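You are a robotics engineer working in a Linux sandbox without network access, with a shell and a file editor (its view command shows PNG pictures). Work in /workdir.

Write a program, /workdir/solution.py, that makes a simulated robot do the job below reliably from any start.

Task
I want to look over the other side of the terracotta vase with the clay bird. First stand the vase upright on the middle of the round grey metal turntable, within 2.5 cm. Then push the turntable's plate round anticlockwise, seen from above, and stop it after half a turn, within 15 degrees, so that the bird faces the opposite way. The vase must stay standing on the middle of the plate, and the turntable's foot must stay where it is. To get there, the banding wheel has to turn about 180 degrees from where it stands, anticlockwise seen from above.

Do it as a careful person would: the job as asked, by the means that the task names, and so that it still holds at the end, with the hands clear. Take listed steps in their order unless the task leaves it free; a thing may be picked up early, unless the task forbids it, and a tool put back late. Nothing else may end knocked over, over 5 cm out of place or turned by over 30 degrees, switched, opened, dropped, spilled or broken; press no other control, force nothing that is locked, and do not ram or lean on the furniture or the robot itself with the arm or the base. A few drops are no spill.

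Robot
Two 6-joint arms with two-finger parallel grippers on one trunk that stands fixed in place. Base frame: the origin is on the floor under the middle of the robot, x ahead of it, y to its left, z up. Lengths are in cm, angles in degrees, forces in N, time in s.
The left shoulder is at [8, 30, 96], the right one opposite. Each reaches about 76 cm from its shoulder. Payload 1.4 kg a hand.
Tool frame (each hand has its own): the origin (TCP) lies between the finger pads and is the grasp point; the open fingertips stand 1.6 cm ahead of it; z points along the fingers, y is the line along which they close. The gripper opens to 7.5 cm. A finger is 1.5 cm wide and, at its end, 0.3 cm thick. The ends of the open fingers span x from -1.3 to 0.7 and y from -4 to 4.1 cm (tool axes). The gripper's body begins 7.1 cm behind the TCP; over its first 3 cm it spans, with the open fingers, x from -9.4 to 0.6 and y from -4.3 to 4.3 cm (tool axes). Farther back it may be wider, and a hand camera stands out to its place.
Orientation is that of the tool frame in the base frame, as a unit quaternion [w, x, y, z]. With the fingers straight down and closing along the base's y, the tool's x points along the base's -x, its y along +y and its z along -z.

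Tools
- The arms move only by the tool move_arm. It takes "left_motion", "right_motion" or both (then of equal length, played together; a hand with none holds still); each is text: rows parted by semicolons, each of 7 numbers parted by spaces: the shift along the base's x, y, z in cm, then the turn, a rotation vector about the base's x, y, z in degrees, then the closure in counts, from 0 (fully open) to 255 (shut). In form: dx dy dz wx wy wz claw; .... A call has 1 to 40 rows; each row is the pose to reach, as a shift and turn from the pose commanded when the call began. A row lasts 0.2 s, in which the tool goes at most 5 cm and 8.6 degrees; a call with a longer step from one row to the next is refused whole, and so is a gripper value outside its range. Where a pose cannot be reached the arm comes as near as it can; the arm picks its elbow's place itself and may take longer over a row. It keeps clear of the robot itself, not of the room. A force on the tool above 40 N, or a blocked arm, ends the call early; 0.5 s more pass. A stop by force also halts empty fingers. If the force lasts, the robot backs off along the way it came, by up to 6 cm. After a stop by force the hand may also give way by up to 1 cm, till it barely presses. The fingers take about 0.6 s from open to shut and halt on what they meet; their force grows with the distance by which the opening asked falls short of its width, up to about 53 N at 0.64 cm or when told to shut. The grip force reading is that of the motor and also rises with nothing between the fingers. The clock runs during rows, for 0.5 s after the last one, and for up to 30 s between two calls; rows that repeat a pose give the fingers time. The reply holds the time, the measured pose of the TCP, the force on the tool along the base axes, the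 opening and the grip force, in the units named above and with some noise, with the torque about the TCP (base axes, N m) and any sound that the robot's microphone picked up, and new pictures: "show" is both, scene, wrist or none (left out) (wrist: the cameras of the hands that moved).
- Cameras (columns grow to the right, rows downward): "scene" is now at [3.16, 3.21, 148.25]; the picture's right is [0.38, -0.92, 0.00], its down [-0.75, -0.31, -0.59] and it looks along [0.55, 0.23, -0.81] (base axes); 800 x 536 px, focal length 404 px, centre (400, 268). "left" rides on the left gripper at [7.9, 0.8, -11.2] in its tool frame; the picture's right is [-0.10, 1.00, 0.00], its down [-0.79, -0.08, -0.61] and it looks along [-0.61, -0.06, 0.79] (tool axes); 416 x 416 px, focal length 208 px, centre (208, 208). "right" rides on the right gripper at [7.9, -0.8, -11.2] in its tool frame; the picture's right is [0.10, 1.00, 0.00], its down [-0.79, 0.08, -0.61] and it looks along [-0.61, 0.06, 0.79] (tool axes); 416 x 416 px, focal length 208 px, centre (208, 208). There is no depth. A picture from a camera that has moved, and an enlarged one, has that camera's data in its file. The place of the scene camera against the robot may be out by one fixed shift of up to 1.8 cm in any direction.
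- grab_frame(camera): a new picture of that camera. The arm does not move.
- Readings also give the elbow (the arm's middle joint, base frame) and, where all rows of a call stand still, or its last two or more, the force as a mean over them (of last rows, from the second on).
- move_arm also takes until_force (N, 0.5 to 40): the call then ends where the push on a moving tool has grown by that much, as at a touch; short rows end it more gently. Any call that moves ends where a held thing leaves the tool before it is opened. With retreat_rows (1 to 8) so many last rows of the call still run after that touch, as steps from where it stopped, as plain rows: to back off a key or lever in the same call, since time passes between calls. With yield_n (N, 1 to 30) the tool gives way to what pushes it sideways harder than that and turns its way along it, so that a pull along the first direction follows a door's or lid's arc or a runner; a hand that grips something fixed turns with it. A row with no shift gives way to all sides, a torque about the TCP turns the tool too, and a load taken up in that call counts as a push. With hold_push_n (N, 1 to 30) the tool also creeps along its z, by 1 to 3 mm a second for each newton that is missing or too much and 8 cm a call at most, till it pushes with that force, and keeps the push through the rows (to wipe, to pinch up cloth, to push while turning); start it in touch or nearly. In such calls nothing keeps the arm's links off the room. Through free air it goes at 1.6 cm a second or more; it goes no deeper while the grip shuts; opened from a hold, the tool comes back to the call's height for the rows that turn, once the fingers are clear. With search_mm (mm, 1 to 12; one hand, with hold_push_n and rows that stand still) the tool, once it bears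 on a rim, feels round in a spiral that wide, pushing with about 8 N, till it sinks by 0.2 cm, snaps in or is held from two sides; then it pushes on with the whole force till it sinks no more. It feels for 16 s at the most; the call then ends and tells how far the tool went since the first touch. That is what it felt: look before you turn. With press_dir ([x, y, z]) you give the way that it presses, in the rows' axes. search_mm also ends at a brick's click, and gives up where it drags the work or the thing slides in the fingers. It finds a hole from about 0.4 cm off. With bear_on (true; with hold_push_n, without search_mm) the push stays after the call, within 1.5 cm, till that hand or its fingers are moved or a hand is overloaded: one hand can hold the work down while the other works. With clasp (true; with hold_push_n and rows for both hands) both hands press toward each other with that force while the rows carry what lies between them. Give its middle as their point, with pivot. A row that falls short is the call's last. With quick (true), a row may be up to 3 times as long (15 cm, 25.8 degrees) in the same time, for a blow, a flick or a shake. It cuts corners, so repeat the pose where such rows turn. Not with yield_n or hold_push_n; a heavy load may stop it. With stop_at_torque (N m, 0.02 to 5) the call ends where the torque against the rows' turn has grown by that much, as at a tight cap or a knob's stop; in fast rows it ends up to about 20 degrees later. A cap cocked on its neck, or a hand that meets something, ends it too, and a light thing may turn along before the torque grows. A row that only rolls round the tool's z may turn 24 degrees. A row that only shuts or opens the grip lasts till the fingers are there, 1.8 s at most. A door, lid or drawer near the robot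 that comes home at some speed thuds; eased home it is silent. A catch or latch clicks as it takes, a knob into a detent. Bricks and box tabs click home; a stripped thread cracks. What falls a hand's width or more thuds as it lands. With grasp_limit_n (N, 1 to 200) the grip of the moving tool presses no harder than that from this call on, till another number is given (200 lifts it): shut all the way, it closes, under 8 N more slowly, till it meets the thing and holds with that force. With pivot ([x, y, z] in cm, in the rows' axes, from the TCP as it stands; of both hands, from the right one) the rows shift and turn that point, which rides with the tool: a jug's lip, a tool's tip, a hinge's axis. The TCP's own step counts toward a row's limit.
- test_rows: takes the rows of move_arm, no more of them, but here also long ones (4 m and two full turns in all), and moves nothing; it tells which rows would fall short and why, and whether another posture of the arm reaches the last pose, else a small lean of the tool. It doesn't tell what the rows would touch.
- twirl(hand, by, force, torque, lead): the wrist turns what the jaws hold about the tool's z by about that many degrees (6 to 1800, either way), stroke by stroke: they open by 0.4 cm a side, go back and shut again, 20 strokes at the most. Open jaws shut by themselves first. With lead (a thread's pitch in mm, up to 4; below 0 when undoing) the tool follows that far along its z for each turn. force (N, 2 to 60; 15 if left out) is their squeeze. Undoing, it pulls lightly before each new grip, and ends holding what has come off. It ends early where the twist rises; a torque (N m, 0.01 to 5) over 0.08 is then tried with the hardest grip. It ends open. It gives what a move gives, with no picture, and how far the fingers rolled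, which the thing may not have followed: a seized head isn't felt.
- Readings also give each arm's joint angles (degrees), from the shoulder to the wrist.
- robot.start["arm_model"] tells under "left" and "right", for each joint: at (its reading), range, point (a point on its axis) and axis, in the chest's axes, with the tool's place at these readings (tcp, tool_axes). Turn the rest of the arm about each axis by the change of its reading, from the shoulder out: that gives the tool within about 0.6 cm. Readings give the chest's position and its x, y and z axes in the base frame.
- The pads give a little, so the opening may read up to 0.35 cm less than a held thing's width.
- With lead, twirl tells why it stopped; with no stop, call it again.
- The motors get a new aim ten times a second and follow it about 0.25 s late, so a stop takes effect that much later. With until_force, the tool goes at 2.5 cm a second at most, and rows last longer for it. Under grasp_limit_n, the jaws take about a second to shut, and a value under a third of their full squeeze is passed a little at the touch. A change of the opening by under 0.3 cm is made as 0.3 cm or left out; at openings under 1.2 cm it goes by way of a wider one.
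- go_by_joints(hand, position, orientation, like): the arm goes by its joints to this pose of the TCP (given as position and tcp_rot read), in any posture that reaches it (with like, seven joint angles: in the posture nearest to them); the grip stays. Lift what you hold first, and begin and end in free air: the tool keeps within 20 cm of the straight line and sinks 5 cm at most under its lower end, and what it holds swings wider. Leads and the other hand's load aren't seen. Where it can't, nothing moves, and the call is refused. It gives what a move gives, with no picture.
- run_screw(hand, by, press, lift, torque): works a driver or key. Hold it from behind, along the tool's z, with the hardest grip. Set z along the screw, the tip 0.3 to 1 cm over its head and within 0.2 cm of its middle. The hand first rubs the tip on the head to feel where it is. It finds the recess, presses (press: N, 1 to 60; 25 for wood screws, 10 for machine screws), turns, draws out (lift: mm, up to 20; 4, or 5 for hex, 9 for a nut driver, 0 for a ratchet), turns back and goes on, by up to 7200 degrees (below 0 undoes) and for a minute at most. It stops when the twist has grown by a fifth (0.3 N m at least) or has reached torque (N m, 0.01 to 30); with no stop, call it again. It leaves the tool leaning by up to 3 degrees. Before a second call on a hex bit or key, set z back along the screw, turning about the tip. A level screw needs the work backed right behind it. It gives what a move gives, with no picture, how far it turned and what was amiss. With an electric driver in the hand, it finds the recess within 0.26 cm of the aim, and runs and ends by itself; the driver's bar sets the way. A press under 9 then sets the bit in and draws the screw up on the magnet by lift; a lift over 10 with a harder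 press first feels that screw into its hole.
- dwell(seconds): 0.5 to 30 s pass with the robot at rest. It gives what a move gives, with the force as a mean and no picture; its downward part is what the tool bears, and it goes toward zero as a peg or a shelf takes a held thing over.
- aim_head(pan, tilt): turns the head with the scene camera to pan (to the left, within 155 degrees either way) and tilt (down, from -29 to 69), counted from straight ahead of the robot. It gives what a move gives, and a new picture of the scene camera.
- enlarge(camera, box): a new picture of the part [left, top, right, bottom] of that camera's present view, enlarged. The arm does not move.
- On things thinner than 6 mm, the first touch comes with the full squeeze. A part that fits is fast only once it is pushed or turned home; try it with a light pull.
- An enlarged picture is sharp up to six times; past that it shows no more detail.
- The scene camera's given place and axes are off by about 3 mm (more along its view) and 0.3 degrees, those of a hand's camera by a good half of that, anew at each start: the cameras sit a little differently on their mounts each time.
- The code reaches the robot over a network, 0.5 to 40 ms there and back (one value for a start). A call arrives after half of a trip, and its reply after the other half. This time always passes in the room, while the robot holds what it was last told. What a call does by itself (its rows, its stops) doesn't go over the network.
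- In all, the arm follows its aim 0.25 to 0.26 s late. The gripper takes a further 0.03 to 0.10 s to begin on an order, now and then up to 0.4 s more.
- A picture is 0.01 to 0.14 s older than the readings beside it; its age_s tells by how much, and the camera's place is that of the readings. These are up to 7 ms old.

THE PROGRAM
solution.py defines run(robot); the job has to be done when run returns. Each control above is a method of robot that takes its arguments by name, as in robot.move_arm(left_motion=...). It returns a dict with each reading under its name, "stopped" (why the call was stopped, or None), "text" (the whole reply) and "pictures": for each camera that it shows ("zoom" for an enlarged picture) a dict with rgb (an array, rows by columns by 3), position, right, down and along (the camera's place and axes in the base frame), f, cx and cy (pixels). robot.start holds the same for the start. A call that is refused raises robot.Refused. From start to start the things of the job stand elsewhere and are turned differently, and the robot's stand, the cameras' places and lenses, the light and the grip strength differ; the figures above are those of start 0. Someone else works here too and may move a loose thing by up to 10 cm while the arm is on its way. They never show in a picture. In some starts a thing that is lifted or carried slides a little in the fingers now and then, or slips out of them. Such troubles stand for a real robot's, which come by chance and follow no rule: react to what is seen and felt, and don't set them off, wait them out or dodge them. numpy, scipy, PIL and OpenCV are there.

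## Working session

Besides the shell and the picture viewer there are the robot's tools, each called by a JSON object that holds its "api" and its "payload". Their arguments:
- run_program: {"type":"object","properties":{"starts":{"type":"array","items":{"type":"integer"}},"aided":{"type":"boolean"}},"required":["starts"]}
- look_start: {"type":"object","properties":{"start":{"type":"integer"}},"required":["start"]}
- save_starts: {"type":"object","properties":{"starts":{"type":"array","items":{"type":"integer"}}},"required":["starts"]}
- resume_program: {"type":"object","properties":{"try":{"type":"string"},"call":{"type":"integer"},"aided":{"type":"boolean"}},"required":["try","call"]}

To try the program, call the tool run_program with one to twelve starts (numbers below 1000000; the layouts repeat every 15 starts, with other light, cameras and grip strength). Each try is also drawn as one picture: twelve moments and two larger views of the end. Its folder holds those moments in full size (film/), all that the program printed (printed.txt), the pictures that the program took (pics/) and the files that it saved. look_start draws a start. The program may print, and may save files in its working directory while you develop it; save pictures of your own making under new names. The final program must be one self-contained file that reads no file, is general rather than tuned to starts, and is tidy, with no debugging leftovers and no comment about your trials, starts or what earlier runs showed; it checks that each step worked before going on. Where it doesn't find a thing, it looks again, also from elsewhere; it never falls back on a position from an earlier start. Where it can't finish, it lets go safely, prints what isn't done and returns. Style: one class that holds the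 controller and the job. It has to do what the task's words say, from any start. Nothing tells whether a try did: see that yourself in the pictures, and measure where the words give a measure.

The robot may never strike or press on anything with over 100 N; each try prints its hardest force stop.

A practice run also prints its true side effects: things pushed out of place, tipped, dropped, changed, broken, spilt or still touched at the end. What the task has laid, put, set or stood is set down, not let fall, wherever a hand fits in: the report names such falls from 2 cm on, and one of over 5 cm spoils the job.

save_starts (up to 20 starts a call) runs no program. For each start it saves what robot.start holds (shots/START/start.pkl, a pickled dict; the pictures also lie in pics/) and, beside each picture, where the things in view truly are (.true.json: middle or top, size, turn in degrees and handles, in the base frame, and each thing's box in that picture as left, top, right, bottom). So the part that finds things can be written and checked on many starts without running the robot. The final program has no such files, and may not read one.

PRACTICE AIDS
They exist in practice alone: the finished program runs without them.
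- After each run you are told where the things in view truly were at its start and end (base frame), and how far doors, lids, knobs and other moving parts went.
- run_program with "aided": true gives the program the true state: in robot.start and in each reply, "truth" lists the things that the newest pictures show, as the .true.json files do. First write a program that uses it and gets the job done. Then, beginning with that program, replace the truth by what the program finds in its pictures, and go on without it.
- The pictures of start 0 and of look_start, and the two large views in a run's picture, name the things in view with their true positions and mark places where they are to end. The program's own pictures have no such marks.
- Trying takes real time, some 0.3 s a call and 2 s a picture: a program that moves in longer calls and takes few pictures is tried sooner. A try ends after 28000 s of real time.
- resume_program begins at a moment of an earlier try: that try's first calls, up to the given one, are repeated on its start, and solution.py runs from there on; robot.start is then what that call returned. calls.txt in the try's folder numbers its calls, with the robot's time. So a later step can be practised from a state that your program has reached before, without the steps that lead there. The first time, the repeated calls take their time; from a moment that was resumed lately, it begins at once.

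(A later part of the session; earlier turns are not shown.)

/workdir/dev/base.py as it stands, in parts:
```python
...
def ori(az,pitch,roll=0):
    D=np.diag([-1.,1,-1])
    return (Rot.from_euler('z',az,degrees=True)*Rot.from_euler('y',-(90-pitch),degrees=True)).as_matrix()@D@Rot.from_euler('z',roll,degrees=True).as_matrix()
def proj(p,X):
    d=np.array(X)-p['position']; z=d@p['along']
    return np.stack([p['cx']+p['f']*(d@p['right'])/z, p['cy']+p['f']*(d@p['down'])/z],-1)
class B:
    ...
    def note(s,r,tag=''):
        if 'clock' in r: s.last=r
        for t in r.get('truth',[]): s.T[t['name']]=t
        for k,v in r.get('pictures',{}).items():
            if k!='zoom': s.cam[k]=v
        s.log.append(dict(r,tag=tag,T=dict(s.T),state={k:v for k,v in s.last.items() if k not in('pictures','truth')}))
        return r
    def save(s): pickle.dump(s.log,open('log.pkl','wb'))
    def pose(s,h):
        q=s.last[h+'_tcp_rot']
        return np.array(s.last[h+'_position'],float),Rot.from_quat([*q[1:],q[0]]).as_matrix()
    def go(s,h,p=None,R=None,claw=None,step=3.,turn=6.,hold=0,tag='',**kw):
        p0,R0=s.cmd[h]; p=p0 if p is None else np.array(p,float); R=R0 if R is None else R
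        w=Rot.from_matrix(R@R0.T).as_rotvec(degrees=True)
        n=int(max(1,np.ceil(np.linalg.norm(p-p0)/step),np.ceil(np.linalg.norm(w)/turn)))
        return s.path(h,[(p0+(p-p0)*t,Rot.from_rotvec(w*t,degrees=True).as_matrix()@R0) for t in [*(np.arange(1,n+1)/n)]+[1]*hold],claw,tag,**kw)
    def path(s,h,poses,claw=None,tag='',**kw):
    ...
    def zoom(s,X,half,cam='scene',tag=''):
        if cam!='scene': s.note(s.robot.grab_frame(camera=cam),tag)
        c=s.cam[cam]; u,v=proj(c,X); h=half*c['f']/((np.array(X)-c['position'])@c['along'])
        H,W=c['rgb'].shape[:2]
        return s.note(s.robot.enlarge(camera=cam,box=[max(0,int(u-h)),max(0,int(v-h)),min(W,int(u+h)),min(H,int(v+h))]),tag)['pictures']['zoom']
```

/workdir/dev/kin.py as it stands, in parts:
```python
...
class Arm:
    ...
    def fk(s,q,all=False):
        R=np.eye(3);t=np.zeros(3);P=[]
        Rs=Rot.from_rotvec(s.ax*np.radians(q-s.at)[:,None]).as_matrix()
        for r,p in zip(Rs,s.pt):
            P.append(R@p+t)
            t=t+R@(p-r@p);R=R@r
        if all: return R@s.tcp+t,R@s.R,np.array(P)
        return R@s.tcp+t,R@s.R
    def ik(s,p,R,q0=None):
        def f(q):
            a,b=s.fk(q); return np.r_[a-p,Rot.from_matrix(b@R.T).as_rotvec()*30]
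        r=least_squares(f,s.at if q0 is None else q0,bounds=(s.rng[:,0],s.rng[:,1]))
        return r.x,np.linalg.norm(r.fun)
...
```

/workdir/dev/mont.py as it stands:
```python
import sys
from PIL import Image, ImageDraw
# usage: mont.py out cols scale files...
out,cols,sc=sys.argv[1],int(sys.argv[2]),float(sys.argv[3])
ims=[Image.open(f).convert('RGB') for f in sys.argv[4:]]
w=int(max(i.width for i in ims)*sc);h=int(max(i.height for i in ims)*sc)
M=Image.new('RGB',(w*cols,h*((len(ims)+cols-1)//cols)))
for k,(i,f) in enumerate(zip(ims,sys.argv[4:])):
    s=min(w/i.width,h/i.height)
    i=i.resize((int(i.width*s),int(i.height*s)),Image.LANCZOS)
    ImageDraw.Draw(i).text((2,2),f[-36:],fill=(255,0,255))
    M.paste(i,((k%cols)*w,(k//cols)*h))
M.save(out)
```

View /tmp/a1.png

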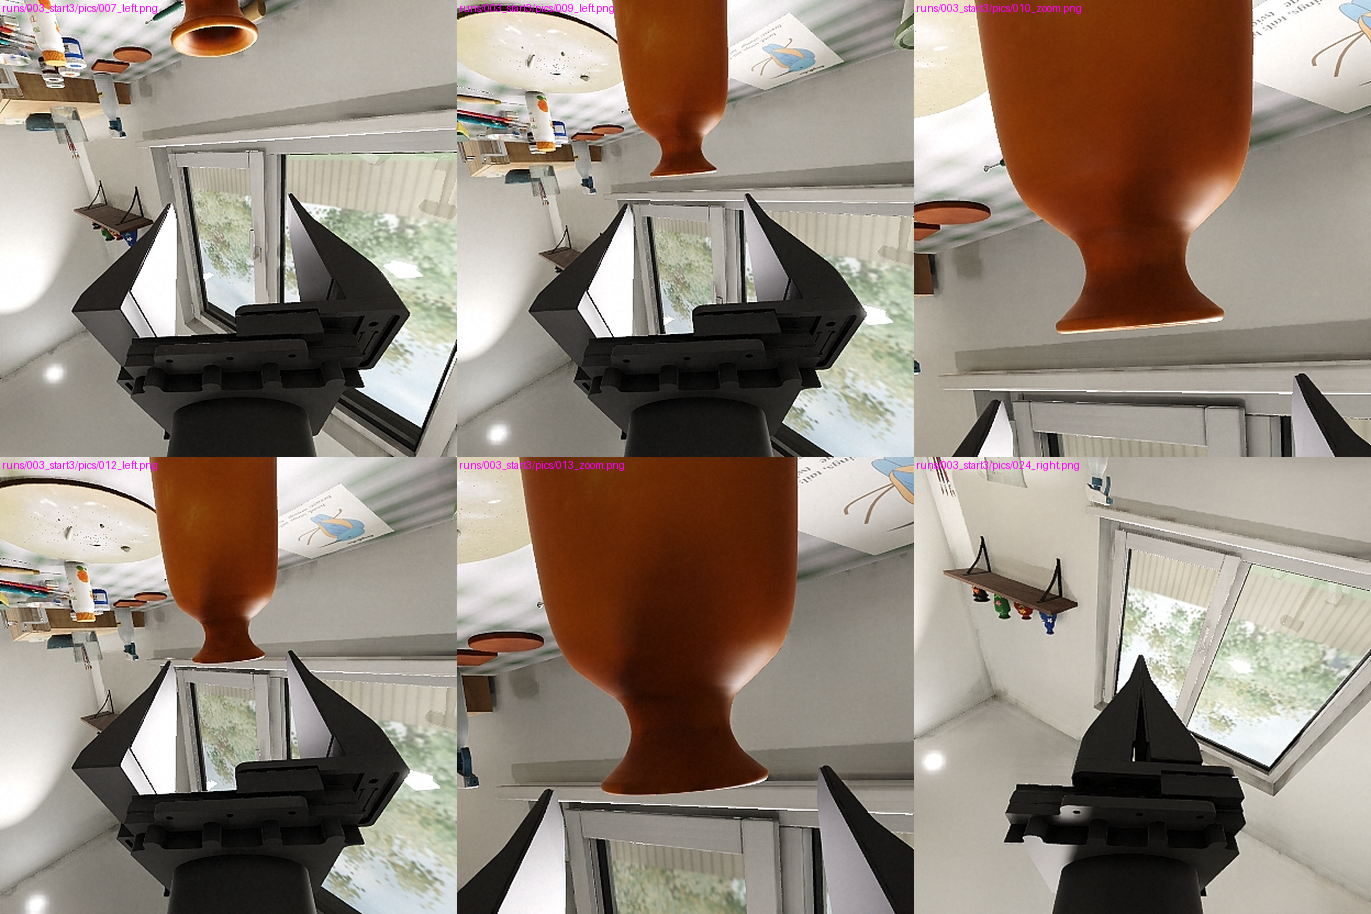

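View /tmp/a2.png

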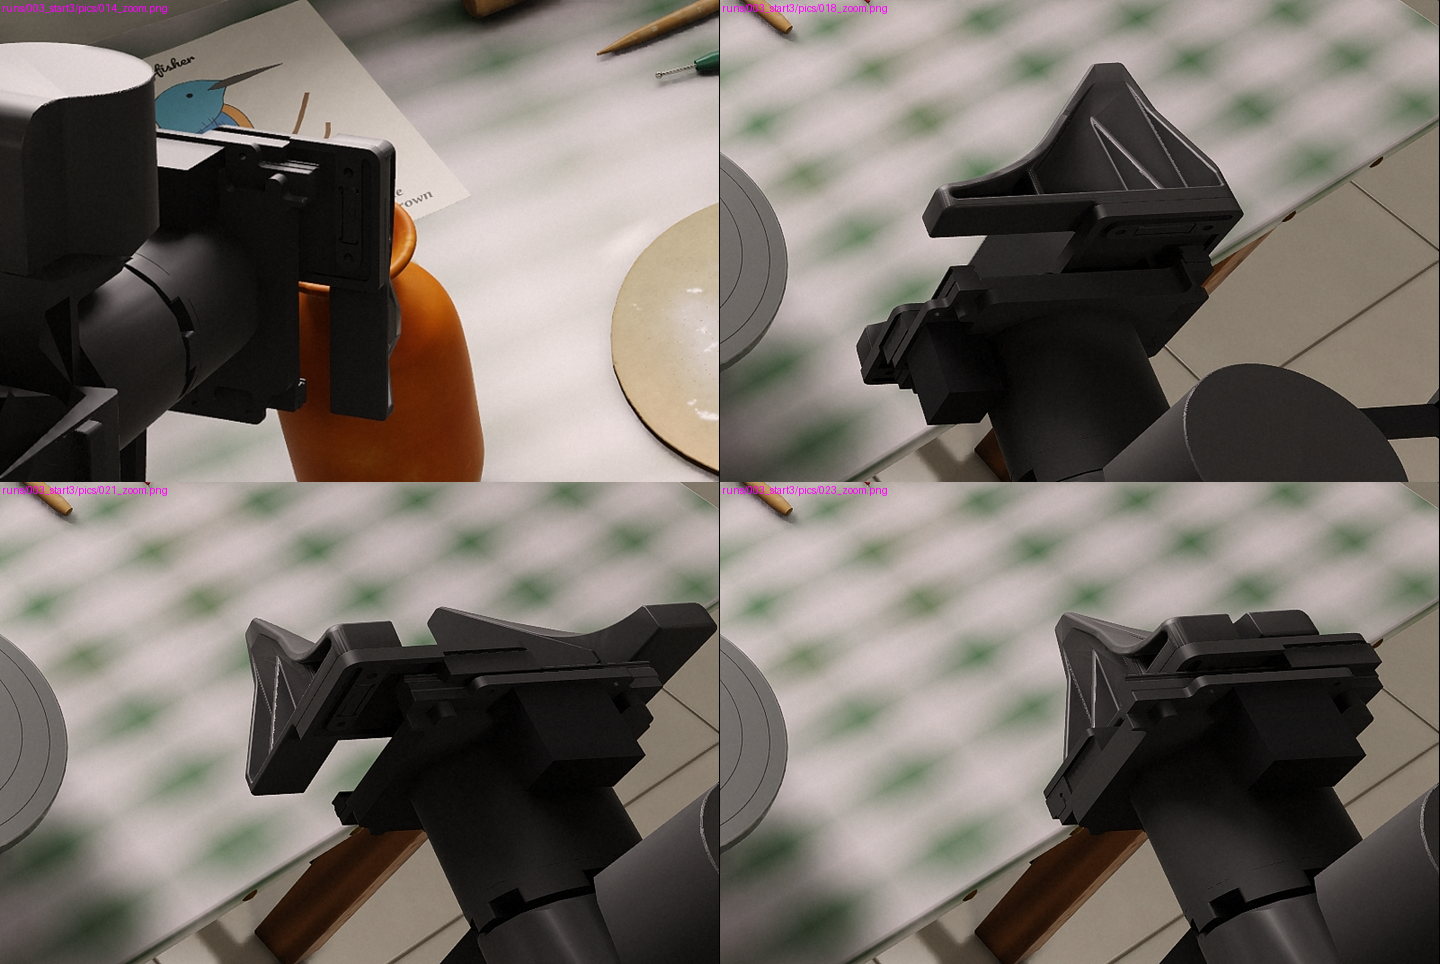

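```bash
cd /workdir; cat > /tmp/b.py <<'E'
import sys; sys.path.insert(0,'dev')
from base import *
import cv2
from PIL import Image
L=pickle.load(open('runs/003_start3/log.pkl','rb'))
def tool(e,h):
    q=e['state'][h+'_tcp_rot']; return np.array(e['state'][h+'_position']),Rot.from_quat([*q[1:],q[0]]).as_matrix()
out=[]
for i,key,h,y in((7,'left','left',-3.75),(17,'zoom','right',3.75),(17,'zoom','right',-3.75),(19,'zoom','right',-3.75)):
    e=L[i]; c=e['pictures'][key]; p,R=tool(e,h)
    S=40
    X,Z=np.meshgrid(np.arange(-10,3,1/S),np.arange(3,-8,-1/S))
    P=p+np.stack([X,X*0+y,Z],-1)@R.T
    uv=proj(c,P).astype(np.float32)
    im=cv2.remap(c['rgb'],uv[...,0],uv[...,1],cv2.INTER_LINEAR)
    im=(255*(im/255.)**0.6).astype(np.uint8)
    im[::S,::2]=(255,0,0); im[::2,::S]=(255,0,0); im[3*S]=(0,255,0); im[:,10*S]=(0,255,0)
    out.append(im)
Image.fromarray(np.vstack([np.hstack(out[:2]),np.hstack(out[2:])])).save('/tmp/a1.png')
E
python3 /tmp/b.py
```

```text
(no output)
```

View /tmp/a1.png

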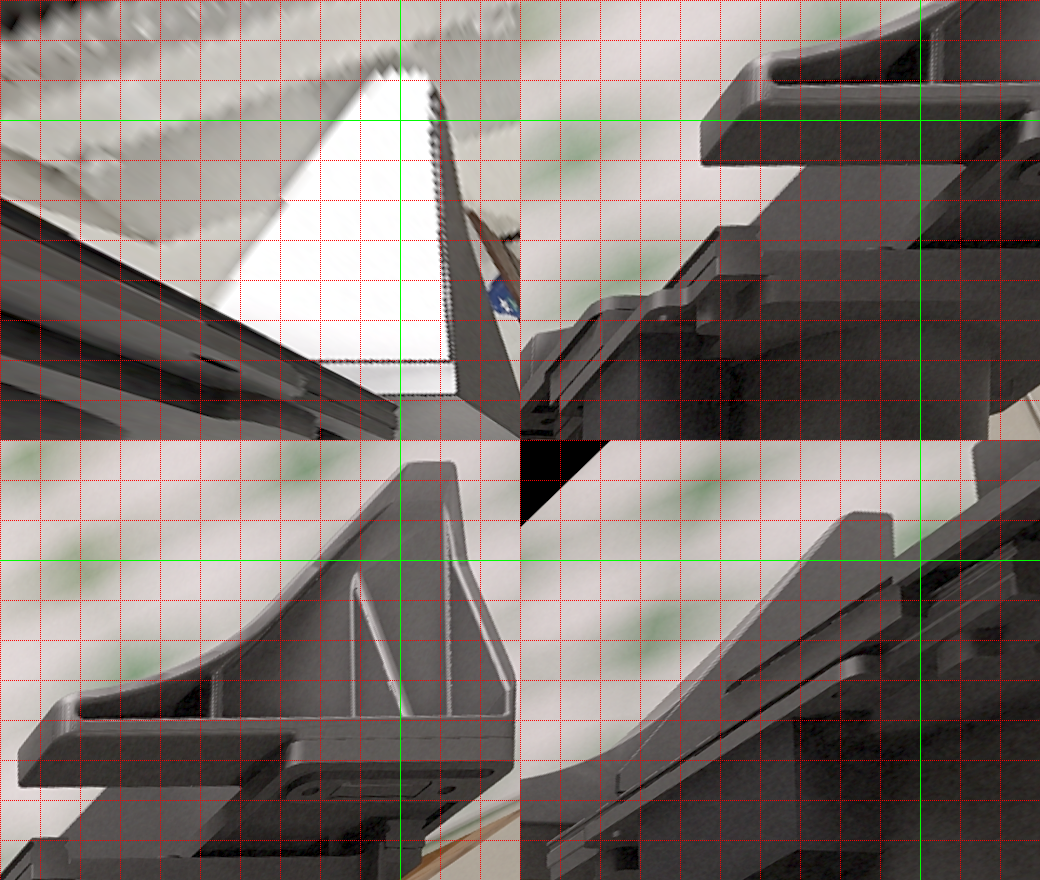

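```bash
cd /workdir; cat > dev/prof.py <<'E'
import sys; sys.path.insert(0,'dev')
from base import *
import cv2, json
from PIL import Image
from scipy.optimize import least_squares
from scipy.interpolate import CubicSpline
from scipy import ndimage as ndi
L=pickle.load(open('runs/003_start3/log.pkl','rb'))
def mask(rgb):
    f=cv2.GaussianBlur(rgb.astype(np.float32),(0,0),0.7); r,g,b=f[...,0],f[...,1],f[...,2]
    m=((r-g)/(r+10)>0.2)&((r-b)/(r+10)>0.35)
    l,n=ndi.label(m); m=l==np.argmax(np.bincount(l.ravel())[1:])+1
    return ndi.binary_fill_holes(m)
def edge(c):
    m=mask(c['rgb']); cs,_=cv2.findContours(m.astype(np.uint8),cv2.RETR_EXTERNAL,cv2.CHAIN_APPROX_NONE)
    p=max(cs,key=len)[:,0].astype(float); H,W=m.shape
    ps=ndi.gaussian_filter1d(p,2,axis=0,mode='wrap'); t=np.roll(ps,-1,0)-np.roll(ps,1,0); t/=np.linalg.norm(t,axis=1)[:,None]; n=np.c_[t[:,1],-t[:,0]]
    o=np.arange(-3,3.01,.25); q=ps[:,None]+n[:,None]*o[None,:,None]
    v=cv2.remap(cv2.GaussianBlur(c['rgb'].astype(np.float32),(0,0),.8),q[...,0].astype(np.float32),q[...,1].astype(np.float32),cv2.INTER_CUBIC)
    g=np.linalg.norm(np.gradient(v,axis=1),axis=2); p=q[np.arange(len(q)),g.argmax(1)]
    p=p[(p[:,0]>4)&(p[:,1]>4)&(p[:,0]<W-5)&(p[:,1]<H-5)][::2]
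    d=c['along']+(p[:,:1]+.5-c['cx'])/c['f']*c['right']+(p[:,1:]+.5-c['cy'])/c['f']*c['down']
    return p,d/np.linalg.norm(d,axis=1)[:,None]
views=[(L[4]['pictures']['zoom'],0),(L[9]['pictures']['left'],1),(L[10]['pictures']['zoom'],1),(L[12]['pictures']['left'],2),(L[13]['pictures']['zoom'],2)]
E=[edge(c) for c,_ in views]
O=np.array([53.6,31.3,76.3])
hs=np.array([0,1,3,6,9,11,12,13,13.7,14.3,15,15.7,16.4,17.1])
r0=np.array([3.3,3.8,4.3,4.5,4.5,4.4,4.1,3.3,2.6,2.2,2.05,2.2,2.6,3.05])
def outline(r):
    h=np.linspace(0,17.1,70); rr=CubicSpline(hs,r)(h)
    a=np.radians([30,60,90]); 
    return np.vstack([[0,0],np.c_[rr,h],np.c_[r[-1]-.3+.3*np.cos(a),17.1+.3*np.sin(a)],[0,17.4]])
def sdf(P,Q):
    A=P[:-1];D=P[1:]-A
    X=Q[:,None]-A; t=np.clip((X*D).sum(-1)/(D*D).sum(-1),0,1); e=X-t[...,None]*D; d=np.linalg.norm(e,axis=-1); k=d.argmin(1); i=np.arange(len(Q))
    return d[i,k]*np.sign(e[i,k,0]*D[k,1]-e[i,k,1]*D[k,0])
RR,HH=np.meshgrid(np.arange(0,8,.1),np.arange(-3,21,.1),indexing='ij')
cache={}
def res(x):
    key=x[:len(hs)].tobytes()
    if key not in cache: cache[key]=sdf(outline(x[:len(hs)]),np.c_[RR.ravel(),HH.ravel()]).reshape(RR.shape)
    F=cache[key]; out=[]
    for (c,g),(p,d) in zip(views,E):
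        y=x[len(hs)+5*g:][:5]; a=np.array([y[3]/20,y[4]/20,1]) if g else np.array([0,0,1.]); a/=np.linalg.norm(a)
        o=O+y[:3]+[0,0,15]-15*a
        C=c['position']-o; t=(-(C-a*8.7)@d.T)[:,None]+np.arange(-10,10,.1)
        X=C+d[:,None]*t[...,None]; h=X@a; r=np.sqrt(np.maximum((X*X).sum(-1)-h*h,0))
        out.append(ndi.map_coordinates(F,[r/.1,(h+3)/.1],order=1,mode='nearest').min(1))
    out.append(x[len(hs):len(hs)+3]*.02); out.append(np.diff(np.diff(x[:len(hs)])/np.diff(hs))*.03)
    return np.concatenate(out)
x=np.r_[r0,np.zeros(15)]
f=lambda y:res(np.r_[r0,y]); x[len(hs):]=least_squares(f,x[len(hs):],loss='soft_l1',f_scale=.1,max_nfev=15).x
s=least_squares(lambda y:res(y-10),x+10,loss='cauchy',f_scale=.05,max_nfev=25,diff_step=1e-4); x=s.x-10
print(np.c_[hs,x[:len(hs)]].T); print(x[len(hs):].reshape(3,5)); print(np.percentile(abs(s.fun),[50,80,95]))
E
time python3 dev/prof.py
```

```text
[[ 0.    1.    3.    6.    9.   11.   12.   13.   13.7  14.3  15.   15.7  16.4  17.1 ]
 [ 2.49  3.44  4.18  4.28  4.26  4.14  4.    3.6   2.88  2.1   1.77  1.77  2.13  2.97]]
[[-1.97 -0.33  2.31 -1.08  1.24]
 [-0.48 -0.37  0.22  0.09 -0.11]
 [-0.18 -0.32  0.4   0.16 -0.13]]
[0.01 0.03 0.17]
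real	0m32.676s
user	0m34.231s
sys	0m1.392s
```

```bash
cd /workdir; cat > dev/ld.py <<'E'
import json,numpy as np
from PIL import Image
def ld(f):
    c=json.load(open(f.replace('.png','.json'))); c={k:(np.array(v) if isinstance(v,list) else v) for k,v in c.items()}; c['rgb']=np.array(Image.open(f).convert('RGB')); return c
E
cat > /tmp/c.py <<'E'
import sys; sys.path.insert(0,'dev')
from base import *
from ld import *
import cv2
from scipy.optimize import least_squares
from scipy import ndimage as ndi
out=[]
for f,W in (('runs/002_start7/pics/002_zoom.png',[45.9,-1.8,83.4]),('runs/002_start0/pics/002_zoom.png',[46.8,-1.1,84.4]),('runs/003_start3/pics/005_zoom.png',[46.7,-1.4,84.5])):
    c=ld(f); W=np.array(W); g=np.log(c['rgb'].astype(np.float32).mean(2)+5)
    rid=cv2.GaussianBlur(g,(0,0),2.5)-cv2.GaussianBlur(g,(0,0),.8)
    a=np.linspace(0,2*np.pi,180,endpoint=False); U=np.c_[np.cos(a),np.sin(a),0*a]
    rad=np.array([1.6,3.2,4.8,6.4,8.0]); C=W.copy()
    for w in (.7,.4,.2):
        o=np.arange(-w,w,.01); P=C+U[None,:,None]*(rad[:,None,None,None]+o[None,None,:,None]); uv=proj(c,P)-.5
        v=ndi.map_coordinates(rid,[uv[...,1],uv[...,0]],order=3); k=v.argmax(2)
        Q=C+U[None]*(rad[:,None]+o[k])[...,None]
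        s=least_squares(lambda x:(np.linalg.norm(Q[...,:2]-x[:2],axis=-1)-x[2:,None]).ravel(),np.r_[C[:2],rad],loss='cauchy',f_scale=.05)
        C[:2]=s.x[:2]; rad=s.x[2:]
    print(C-W,rad.round(3).tolist(),np.median(abs(s.fun)))
    S=24; Y,X=np.meshgrid(np.arange(10,-10,-1/S),np.arange(10,-10,-1/S)); uv=(proj(c,C+np.stack([X,Y,0*X],-1))-.5).astype(np.float32)
    im=cv2.remap(c['rgb'],uv[...,0],uv[...,1],cv2.INTER_CUBIC)
    for t in a[::5]: im[int(240-9*S*np.cos(t)),int(240-9*S*np.sin(t))]=(255,0,0)
    out.append(im)
Image.fromarray(np.hstack(out)).save('/tmp/a1.png')
E
python3 /tmp/c.py
```

```text
[-0.32 -0.28  0.  ] [1.572, 3.151, 4.732, 6.31, 7.892] 0.00018651517240764193
[ 0.48 -0.38  0.  ] [1.595, 3.196, 4.799, 6.402, 8.004] 0.0005380158358612164
[0.5  0.21 0.  ] [1.617, 3.243, 4.867, 6.494, 8.119] 0.00038822227044343904
```

View /tmp/a1.png

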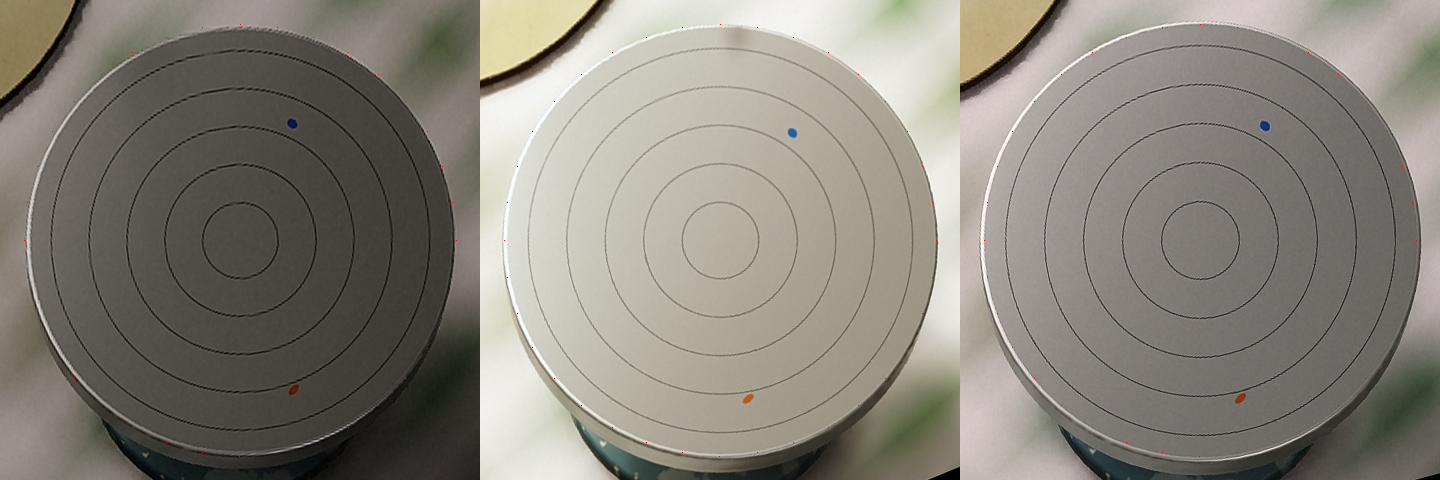

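```bash
cd /workdir; cat > dev/e2.py <<'E'
def run(robot):
    s=B(robot)
    def neck():
        V=s.T['bird vase']; return np.array([*V['centre'][:2],V['foot_top_z'][0]+15.3])
    W=np.array(s.T['banding wheel plate']['top'])
    p,R=s.pose('left')
    s.go('left',[p[0],p[1],100],tag='up')
    N=neck(); az=np.degrees(np.arctan2(N[1]-30,N[0]-6))
    s.go('left',[33,42,106],ori(20,30),tag='park')
    s.note(robot.aim_head(pan=15,tilt=50))
    s.zoom(N-[0,0,6],11); s.zoom(W,11)
    R=ori(az,50); u=ori(az,0)[:,2]
    s.go('left',N-u*12+[0,0,-5],R,tag='whole',show='wrist')
    s.go('left',N-u*12+[0,0,-1],ori(az,60),tag='whole',show='wrist')
    for pitch,depth,dz in ((15,0.6,-0.2),(15,0,-0.4),(25,0.6,-0.2),(25,0,-0.2),(35,0.6,0),(5,0.4,-0.3)):
        N=neck(); R=ori(az,pitch); G=N-u*depth+[0,0,dz]
        print('----',pitch,depth)
        s.go('left',G-u*7,R,tag='pre')
        s.go('left',G,R,step=1,tag='in',hold=1)
        e=s.pose('left')[0]-G
        s.go('left',G-e,R,step=1,tag='in',hold=1,show='wrist')
        s.go('left',claw=255,hold=3,tag='shut',grasp_limit_n=30,show='wrist')
        s.go('left',G-e+[0,0,4],step=.7,tag='lift',hold=3,show='wrist')
        s.go('left',G-e+[0,0,0],step=.4,tag='down',hold=3)
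        s.go('left',claw=0,hold=3,tag='open')
        s.go('left',G-u*7,R,step=1.5,tag='back')
    s.save()
E
cat dev/base.py dev/e2.py > solution.py
```

```text
(no output)
```

{"api": "run_program", "payload": {"starts": [3], "aided": true}}

```text
start 3: the program ran to its end; ended at 100 s after 55 calls; force stops 0; side effects: none; picture: runs/004_start3/film.png
truly, at the start (base frame, cm): bird vase middle [53.6, 31.3, 85.0], turned 138.0 degrees; banding wheel plate top [46.7, -1.4, 84.5], turned -46.0 degrees; banding wheel middle [46.7, -1.4, 83.8], turned to -0.0 degrees (shut 0.0, open 360.0); clay ball middle [35.0, 36.6, 77.5]; clay tub lid middle [55.6, 58.5, 81.4], turned -36.0 degrees; desk fan speed dial middle [38.4, 76.4, 81.0], turned to 0.0 degrees (shut 0.0, open 120.0); small round clay cutter middle [11.1, 61.5, 77.3], turned -46.0 degrees; large round clay cutter middle [17.3, 70.9, 77.3], turned -46.0 degrees; clay tub middle [55.6, 58.5, 78.9], turned -36.0 degrees; fan rotor middle [39.5, 79.1, 102.8], turned to 0.0 degrees (shut 0.0, open 180.0); desk fan middle [41.0, 82.9, 96.2], turned -22.0 degrees; banding wheel stand middle [46.7, -1.4, 79.2], turned -46.0 degrees; right table drawer middle [68.9, -21.7, 67.8], slid to 0.0 (shut 0.0, open 25.0); kingfisher sketch middle [74.9, 47.9, 76.3], its own corners [[62.4, 44.8, 76.3], [73.5, 35.1, 76.3], [87.3, 50.9, 76.3], [76.2, 60.7, 76.3]], 100% lying open
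truly, at the end (base frame, cm): bird vase middle [45.2, 31.4, 85.0], turned 135.0 degrees; banding wheel plate top [46.7, -1.4, 84.5], turned -46.0 degrees; banding wheel middle [46.7, -1.4, 83.8], turned to -0.0 degrees (shut 0.0, open 360.0); clay ball middle [35.0, 36.6, 77.5]; banding wheel stand middle [46.7, -1.4, 79.2], turned -46.0 degrees; clay tub lid middle [55.6, 58.5, 81.4], turned -36.0 degrees; clay tub middle [55.6, 58.5, 78.9], turned -36.0 degrees; rolled clay beak middle [67.0, 12.0, 77.0]; round rolling board middle [68.6, 14.0, 76.5], turned -46.0 degrees; right table drawer middle [68.9, -21.7, 67.8], slid to 0.0 (shut 0.0, open 25.0); kingfisher sketch middle [74.9, 47.9, 76.3], its own corners [[62.4, 44.8, 76.3], [73.5, 35.1, 76.3], [87.3, 50.9, 76.3], [76.2, 60.7, 76.3]], 100% lying open
truly, parts that move: banding wheel turns from 0 (shut) to 360 (open) degrees: -0 at the start, -0 to -0 on the way, -0 at the end; desk fan speed dial turns from 0 (shut) to 120 (open) degrees: 0 at the start, 0 to 0 on the way, 0 at the end; fan rotor turns from 0 (shut) to 180 (open) degrees: 0 at the start, 0 to 0 on the way, 0 at the end; right table drawer slides from 0 (shut) to 250 (open) mm: 0 at the start, 0 to 0 on the way, 0 at the end
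1] [0.07 0.59 0.03] F [-0.4, -0.5, -3.2] gap 7.49 0.0 | vase [48.5, 31.2, 85.0] 138.0 0 wheel -0.0
41 in l t 72.2 p [47.56 31.15 91.39] err [-0.34 -0.03 -0.21] [0.07 0.49 0.03] F [-4.3, 0.6, -0.5] gap 7.49 0.0 | vase [48.5, 31.2, 85.0] 138.0 0 wheel -0.0
42 in l t 73.1 p [48.04 31.18 91.83] err [-0.2  -0.04  0.02] [ 0.08 -0.18  0.03] F [-3.9, 0.0, 0.1] gap 7.49 0.0 | vase [48.5, 31.2, 85.0] 138.0 0 wheel -0.0
43 shut l t 75.3 p [48.05 31.15 91.83] err [-0.19 -0.07  0.02] [ 0.18 -0.18  0.08] F [-3.0, -1.0, -0.2] gap 5.81 28.2 | vase [48.5, 31.2, 85.0] 138.0 0 wheel -0.0
44 lift l t 77.6 p [46.24 31.11 92.35] err [-2.   -0.11 -3.46] [-0.12  7.1  -0.02] F [0.3, 0.0, -6.8] gap 5.81 28.2 | vase [46.5, 31.1, 85.3] 137.0 2 wheel -0.0
45 down l t 80.7 p [47.87 31.23 91.91] err [-0.37  0.01  0.1 ] [0.17 0.9  0.08] F [-1.4, -0.2, 2.2] gap 5.81 28.3 | vase [47.7, 31.1, 85.1] 137.0 4 wheel -0.0
46 open l t 83.1 p [47.86 31.16 91.94] err [-0.38 -0.06  0.13] [0.06 0.9  0.02] F [0.2, 0.5, -0.2] gap 7.49 0.0 | vase [47.1, 31.1, 85.0] 137.0 0 wheel -0.0
47 back l t 84.6 p [41.21 31.   91.84] err [0.31 0.01 0.24] [ 0.08 -0.28  0.03] F [4.3, -0.1, 0.0] gap 7.49 0.0 | vase [47.1, 31.1, 85.0] 137.0 0 wheel -0.0
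---- 5 0.4
48 pre l t 86.3 p [39.81 30.91 91.35] err [0.11 0.01 0.05] [ 0.05  0.19 -0.27] F [0.0, -0.9, 2.4] gap 7.49 0.0 | vase [47.1, 31.1, 85.0] 137.0 0 wheel -0.0
49 in l t 88.7 p [46.59 31.1  91.45] err [-0.11  0.01  0.15] [ 0.07 -0.38 -0.11] F [-2.1, 0.3, 1.8] gap 7.49 0.1 | vase [47.1, 31.1, 85.0] 137.0 0 wheel -0.0
50 in l t 89.6 p [46.62 31.08 91.12] err [-0.19  0.   -0.03] [ 0.06  0.11 -0.11] F [-2.4, -0.5, 2.2] gap 7.49 0.1 | vase [47.1, 31.1, 85.0] 137.0 0 wheel -0.0
51 shut l t 91.8 p [46.65 31.03 90.98] err [-0.16 -0.05 -0.17] [-0.19  0.27 -0.18] F [-2.7, 0.1, -0.1] gap 5.7 26.0 | vase [47.1, 31.1, 85.0] 137.0 0 wheel -0.0
52 lift l t 94.1 p [45.29 30.97 91.3 ] err [-1.52 -0.11 -3.85] [-0.54  7.91 -0.24] F [-0.3, -0.4, -6.9] gap 5.66 27.7 | vase [45.5, 31.2, 85.1] 136.0 4 wheel -0.0
53 down l t 97.2 p [46.86 30.92 91.22] err [ 0.05 -0.16  0.07] [-0.44  0.51 -0.25] F [-0.4, 0.5, 2.4] gap 5.59 27.3 | vase [46.3, 31.2, 85.2] 135.0 8 wheel -0.0
54 open l t 98.8 p [46.9  31.01 91.38] err [ 0.09 -0.07  0.23] [-0.19  0.1  -0.34] F [0.6, 0.2, 3.4] gap 7.49 0.0 | vase [45.2, 31.4, 85.0] 135.0 0 wheel -0.0
55 back l t 100.3 p [39.75 30.91 90.97] err [ 0.05  0.01 -0.33] [-0.28  0.83 -0.25] F [2.4, -1.5, -2.4] gap 7.49 0.0 | vase [45.2, 31.4, 85.0] 135.0 0 wheel -0.0
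```

```bash
cd /workdir; d=runs/004_start3; grep -E "^--|shut|lift|down|open" $d/printed.txt | sed 's/ wheel.*//' | head -20; python3 dev/mont.py /tmp/a1.png 4 0.9 $d/pics/0{06,07,10,11,12,18,19,20}_left.png
```

```text
---- 15 0.6
11 shut l t 16.2 p [53.01 31.33 91.23] err [-0.19  0.04  0.05] [-0.11 -0.05  0.08] F [-3.4, -0.8, 1.0] gap 5.78 26.7 | vase [53.6, 31.3, 85.0] 138.0 0
12 lift l t 18.5 p [51.74 31.27 91.44] err [-1.46 -0.02 -3.74] [-0.36  6.6   0.11] F [0.1, 0.4, -6.8] gap 5.78 27.1 | vase [52.2, 31.3, 85.0] 138.0 2
13 down l t 21.6 p [53.1  31.31 91.37] err [-0.1   0.02  0.19] [-0.11  0.27  0.08] F [-0.9, -1.0, 2.9] gap 5.78 27.3 | vase [53.1, 31.3, 85.1] 138.0 4
14 open l t 23.2 p [53.19 31.28 91.37] err [-0.01 -0.01  0.19] [-0.04 -0.05 -0.01] F [0.8, 0.9, 1.9] gap 7.49 0.1 | vase [52.5, 31.3, 85.0] 138.0 0
---- 15 0
19 shut l t 30.8 p [52.47 31.34 90.97] err [-0.04 -0.04  0.02] [-0.11 -0.05  0.08] F [-2.0, -0.4, 0.1] gap 5.74 26.8 | vase [52.5, 31.3, 85.0] 138.0 0
20 lift l t 33.2 p [50.88 31.28 91.17] err [-1.63 -0.1  -3.78] [-0.36  6.92  0.11] F [0.2, 0.2, -6.7] gap 5.74 27.1 | vase [50.9, 31.3, 85.0] 138.0 2
21 down l t 36.3 p [52.51 31.38 91.08] err [ 0.   -0.    0.13] [-0.02  0.11  0.15] F [-0.1, -1.1, 2.5] gap 5.74 27.0 | vase [51.9, 31.3, 85.1] 138.0 4
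22 open l t 37.9 p [52.51 31.35 91.09] err [ 0.   -0.03  0.14] [-0.02  0.21  0.16] F [0.3, -0.4, 0.4] gap 7.49 0.1 | vase [51.2, 31.3, 85.0] 138.0 0
---- 25 0.6
27 shut l t 45.7 p [50.61 31.26 91.4 ] err [-0.15 -0.06  0.13] [ 0.1  -0.09 -0.01] F [-1.5, 0.4, 0.7] gap 5.78 26.8 | vase [51.2, 31.3, 85.0] 138.0 0
28 lift l t 48.0 p [48.95 31.25 91.68] err [-1.81 -0.07 -3.59] [-0.15  6.69  0.03] F [-0.2, -0.9, -7.1] gap 5.78 26.4 | vase [49.6, 31.2, 85.0] 138.0 1
29 down l t 51.2 p [50.63 31.32 91.56] err [-0.13  0.    0.29] [0.19 0.17 0.05] F [0.6, -0.9, 2.3] gap 5.78 26.4 | vase [50.6, 31.3, 85.1] 138.0 5
30 open l t 52.7 p [50.63 31.3  91.56] err [-0.13 -0.02  0.29] [0.19 0.17 0.05] F [-0.1, -0.2, 3.0] gap 7.49 0.2 | vase [49.9, 31.2, 85.0] 138.0 0
---- 25 0
35 shut l t 60.4 p [49.9  31.21 91.34] err [-0.14 -0.07 -0.05] [0.19 0.01 0.05] F [-3.3, -0.9, 0.8] gap 5.74 27.8 | vase [49.9, 31.2, 85.0] 138.0 0
36 lift l t 62.7 p [48.05 31.15 91.58] err [-1.99 -0.13 -3.81] [-0.07  7.36  0.09] F [0.3, 0.4, -8.0] gap 5.74 27.8 | vase [47.9, 31.2, 85.1] 138.0 2
37 down l t 65.9 p [49.82 31.22 91.46] err [-0.22 -0.06  0.07] [0.18 0.58 0.05] F [-1.2, -0.1, 3.1] gap 5.74 27.6 | vase [49.2, 31.2, 85.1] 138.0 5
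38 open l t 67.4 p [49.91 31.23 91.57] err [-0.13 -0.05  0.18] [0.23 0.17 0.21] F [-0.1, -0.1, 1.9] gap 7.49 0.0 | vase [48.5, 31.2, 85.0] 138.0 0Traceback (most recent call last):
  File "/workdir/dev/mont.py", line 5, in <module>
    ims=[Image.open(f).convert('RGB') for f in sys.argv[4:]]
         ~~~~~~~~~~^^^
    fp = builtins.open(filename, "rb")
FileNotFoundError: [Errno 2] No such file or directory: 'runs/004_start3/pics/010_left.png'
```

View /tmp/a1.png

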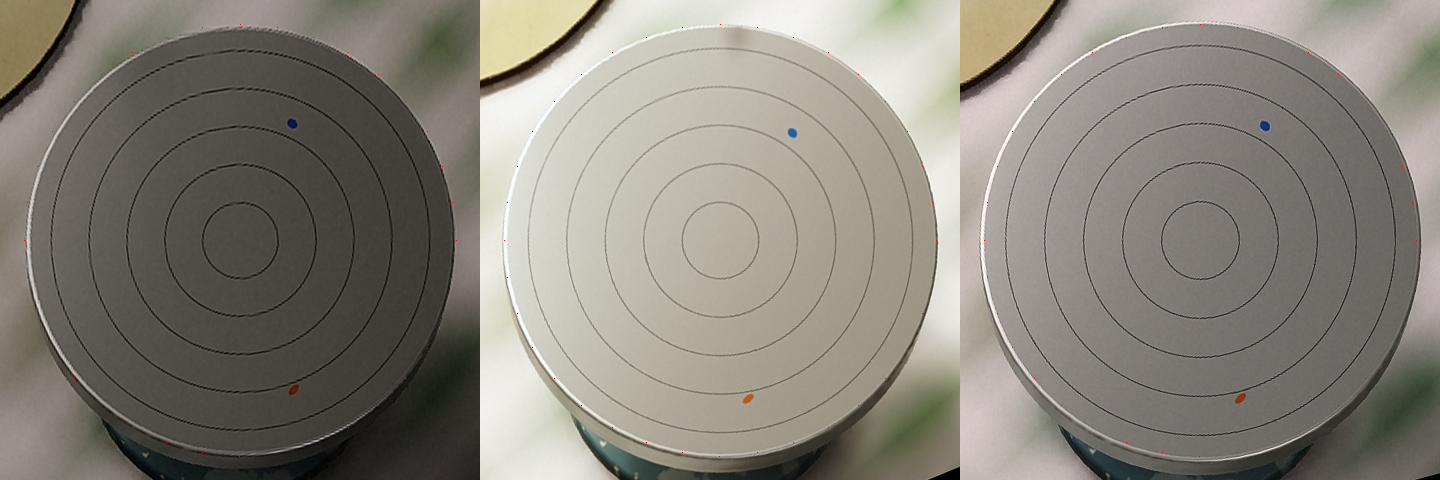

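```bash
cd /workdir; cat > dev/sh.py <<'E'
# usage: sh.py rundir cols scale idx...   (entries of log.pkl)
import sys,pickle,os
from PIL import Image, ImageDraw
if os.path.exists('/tmp/v.png'): os.remove('/tmp/v.png')
L=pickle.load(open(sys.argv[1]+'/log.pkl','rb')); cols,sc=int(sys.argv[2]),float(sys.argv[3])
idx=[int(a) for a in sys.argv[4:]] or range(1,len(L))
ims=[(f"{i} {L[i]['tag']} {k}",Image.fromarray(v['rgb'])) for i in idx for k,v in L[i]['pictures'].items()]
w=int(max(i.width for _,i in ims)*sc);h=int(max(i.height for _,i in ims)*sc)
M=Image.new('RGB',(w*cols,h*((len(ims)+cols-1)//cols)))
for k,(f,i) in enumerate(ims):
    s=min(w/i.width,h/i.height); i=i.resize((int(i.width*s),int(i.height*s)),Image.LANCZOS)
    ImageDraw.Draw(i).text((2,2),f,fill=(255,0,255)); M.paste(i,((k%cols)*w,(k//cols)*h))
M.save('/tmp/v.png')
E
sed -i 's/^out,cols,sc=.*/&\nimport os\nif os.path.exists(out): os.remove(out)/' dev/mont.py
python3 dev/sh.py runs/004_start3 3 1 6 7 10 11 12 43
cat > /tmp/d.py <<'E'
import sys; sys.path.insert(0,'dev')
from base import *
from kin import Arm
L=pickle.load(open('runs/004_start3/log.pkl','rb')); A=Arm(L[0],'left')
import re
rows={int(l.split()[0]):l for l in open('runs/004_start3/printed.txt') if l[0].isdigit()}
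for i,l in rows.items():
    m=re.search(r'err \[(.*?)\] \[(.*?)\]',l); ep,er=[np.array(x.split(),float) for x in m.groups()]
    e=L[i]; q=np.array(e['left_joint angles'])[A.idx]; p,R,P=A.fk(q,True)
    qc,_=A.ik(p-ep,Rot.from_rotvec(-er,degrees=True).as_matrix()@R,q)
    J=np.array([(A.fk(q+np.eye(6)[k]*.01)[0]-p)/np.radians(.01)/100 for k in range(6)])
    if i<24 or e['tag']=='lift': print(i,e['tag'],'q',q,'dq',q-qc,'lever',J[1:4,2],'F',e['left_contact_force'],e['left_moment'],'fk',np.linalg.norm(p-e['left_position']).round(2))
E
python3 /tmp/d.py
```

```text
1 up q [-37.2  26.9  67.3  85.4  90.6 -37. ] dq [ 0.05 -0.18  0.96 -0.62 -0.02  0.17] lever [-0.33 -0.22  0.03] F [-3.8, -4.2, -4.8] [0.04, -0.03, 0.04] fk 0.03
2 park q [-27.4 -36.7 129.4  27.6  83.2  -3.9] dq [-0.7  -0.11 -0.25  0.39 -1.09 -0.52] lever [-0.27 -0.43 -0.18] F [1.5, 1.6, 2.3] [0.01, 0.07, -0.04] fk 0.04
6 whole q [ -1.7   1.6 137.4   1.3  90.1  -0.2] dq [-0.12 -0.5   0.55  0.17  0.18 -0.16] lever [-0.33 -0.33 -0.12] F [-2.7, 0.4, 1.9] [0.02, 0.09, 0.07] fk 0.02
7 whole q [ -1.7   3.6 120.7  25.6  90.2   0. ] dq [-0.11 -0.18  0.49 -0.44  0.27  0.03] lever [-0.34 -0.32 -0.08] F [-7.3, -0.5, -0.9] [0.05, -0.03, 0.04] fk 0.02
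8 pre q [ -1.5   2.4 155.3 -53.   90.1   0. ] dq [ 0.08 -0.45 -0.11  0.26  0.14 -0.01] lever [-0.38 -0.37 -0.22] F [-2.3, 1.7, 3.1] [0.03, 0.11, -0.03] fk 0.04
9 in q [ -1.5  15.  139.9 -50.4  90.2   0. ] dq [ 0.05 -0.56  0.66 -0.55  0.19  0.07] lever [-0.45 -0.38 -0.22] F [-2.9, -0.7, 1.1] [0.0, -0.05, 0.01] fk 0.04
10 in q [ -1.6  15.9 139.3 -50.4  90.1   0. ] dq [-0.03 -0.35  0.46 -0.41  0.11  0.05] lever [-0.45 -0.38 -0.22] F [-3.4, 0.5, 1.0] [0.01, -0.02, 0.01] fk 0.03
11 shut q [ -1.7  15.9 139.3 -50.2  89.9   0.1] dq [-0.07 -0.39  0.46 -0.11 -0.02  0.11] lever [-0.45 -0.38 -0.22] F [-3.4, -0.8, 1.0] [-0.06, 0.0, 0.02] fk 0.05
12 lift q [ -1.7  10.7 137.1 -36.2  89.9   0.2] dq [-0.04  1.99  1.43  3.18  0.01  0.18] lever [-0.44 -0.39 -0.21] F [0.1, 0.4, -6.8] [-0.03, -0.07, 0.03] fk 0.07
13 down q [ -1.6  15.5 138.8 -48.9  89.9   0.1] dq [-0.03 -0.69 -0.06  1.02  0.02  0.11] lever [-0.45 -0.38 -0.22] F [-0.9, -1.0, 2.9] [-0.03, 0.02, -0.02] fk 0.04
14 open q [ -1.6  15.9 138.8 -49.7  90.    0.1] dq [ 0.   -0.39 -0.06  0.39 -0.02  0.04] lever [-0.45 -0.38 -0.22] F [0.8, 0.9, 1.9] [-0.05, 0.12, 0.0] fk 0.05
15 back q [ -1.5   3.5 155.  -53.   90.    0.1] dq [ 0.13  0.74 -0.48  0.27  0.1   0.07] lever [-0.38 -0.37 -0.22] F [3.6, 0.9, 0.0] [0.01, 0.1, -0.05] fk 0.03
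16 pre q [ -1.5   3.  156.4 -53.8  90.    0.1] dq [ 0.15  0.62 -0.29  0.37  0.13  0.07] lever [-0.38 -0.36 -0.22] F [3.3, 0.8, -2.0] [-0.02, 0.09, -0.05] fk 0.04
17 in q [ -1.5  14.9 140.8 -51.3  90.    0.1] dq [ 0.13 -0.23  0.29 -0.68  0.1   0.08] lever [-0.45 -0.38 -0.22] F [-3.7, 0.0, 1.9] [-0.01, -0.05, -0.02] fk 0.04
18 in q [ -1.6  15.3 140.8 -51.4  90.    0.1] dq [ 0.14 -0.34  0.17 -0.03  0.12  0.08] lever [-0.45 -0.38 -0.22] F [-2.8, -0.7, 1.4] [0.01, 0.06, 0.0] fk 0.05
19 shut q [ -1.7  15.5 140.8 -51.5  90.    0.1] dq [ 0.08 -0.09  0.12 -0.08  0.12  0.15] lever [-0.45 -0.37 -0.22] F [-2.0, -0.4, 0.1] [-0.05, -0.13, 0.01] fk 0.08
20 lift q [ -1.7   9.6 139.1 -36.8  89.9   0.1] dq [0.1  1.75 1.59 3.59 0.15 0.21] lever [-0.43 -0.39 -0.21] F [0.2, 0.2, -6.7] [-0.02, -0.1, 0.08] fk 0.04
21 down q [ -1.7  15.2 140.5 -50.5  90.    0.1] dq [ 0.07 -0.34 -0.15  0.6   0.2   0.07] lever [-0.45 -0.38 -0.22] F [-0.1, -1.1, 2.5] [-0.01, 0.05, 0.0] fk 0.01
22 open q [ -1.6  15.2 140.5 -50.5  90.    0.1] dq [ 0.13 -0.41 -0.22  0.84  0.27  0.09] lever [-0.45 -0.38 -0.22] F [0.3, -0.4, 0.4] [-0.02, 0.05, 0.04] fk 0.05
23 back q [ -1.6   2.5 156.  -52.8  90.    0.1] dq [ 0.01  0.21 -0.62  1.19 -0.    0.03] lever [-0.38 -0.37 -0.22] F [4.3, 0.5, -1.8] [0.04, 0.05, -0.01] fk 0.07
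28 lift q [ -1.7   4.4 133.8 -16.6  90.   -0.1] dq [ 0.06  1.76  1.78  3.15  0.1  -0.  ] lever [-0.41 -0.39 -0.18] F [-0.2, -0.9, -7.1] [-0.02, 0.02, 0.02] fk 0.07
36 lift q [ -1.5   2.8 135.3 -15.8  90.2  -0.1] dq [0.23 1.82 1.8  3.73 0.34 0.03] lever [-0.4  -0.39 -0.18] F [0.3, 0.4, -8.0] [-0.03, -0.02, 0.04] fk 0.04
44 lift q [ -1.6   1.1 127.7   3.3  90.    0. ] dq [ 0.13  1.97  1.66  3.47  0.14 -0.  ] lever [-0.38 -0.38 -0.15] F [0.3, 0.0, -6.8] [0.02, -0.03, 0.03] fk 0.03
52 lift q [ -1.6   3.4 158.5 -58.9  89.8   0.3] dq [-0.09  1.25  1.4   5.27 -0.37  0.27] lever [-0.37 -0.36 -0.22] F [-0.3, -0.4, -6.9] [-0.07, -0.05, -0.03] fk 0.08
```

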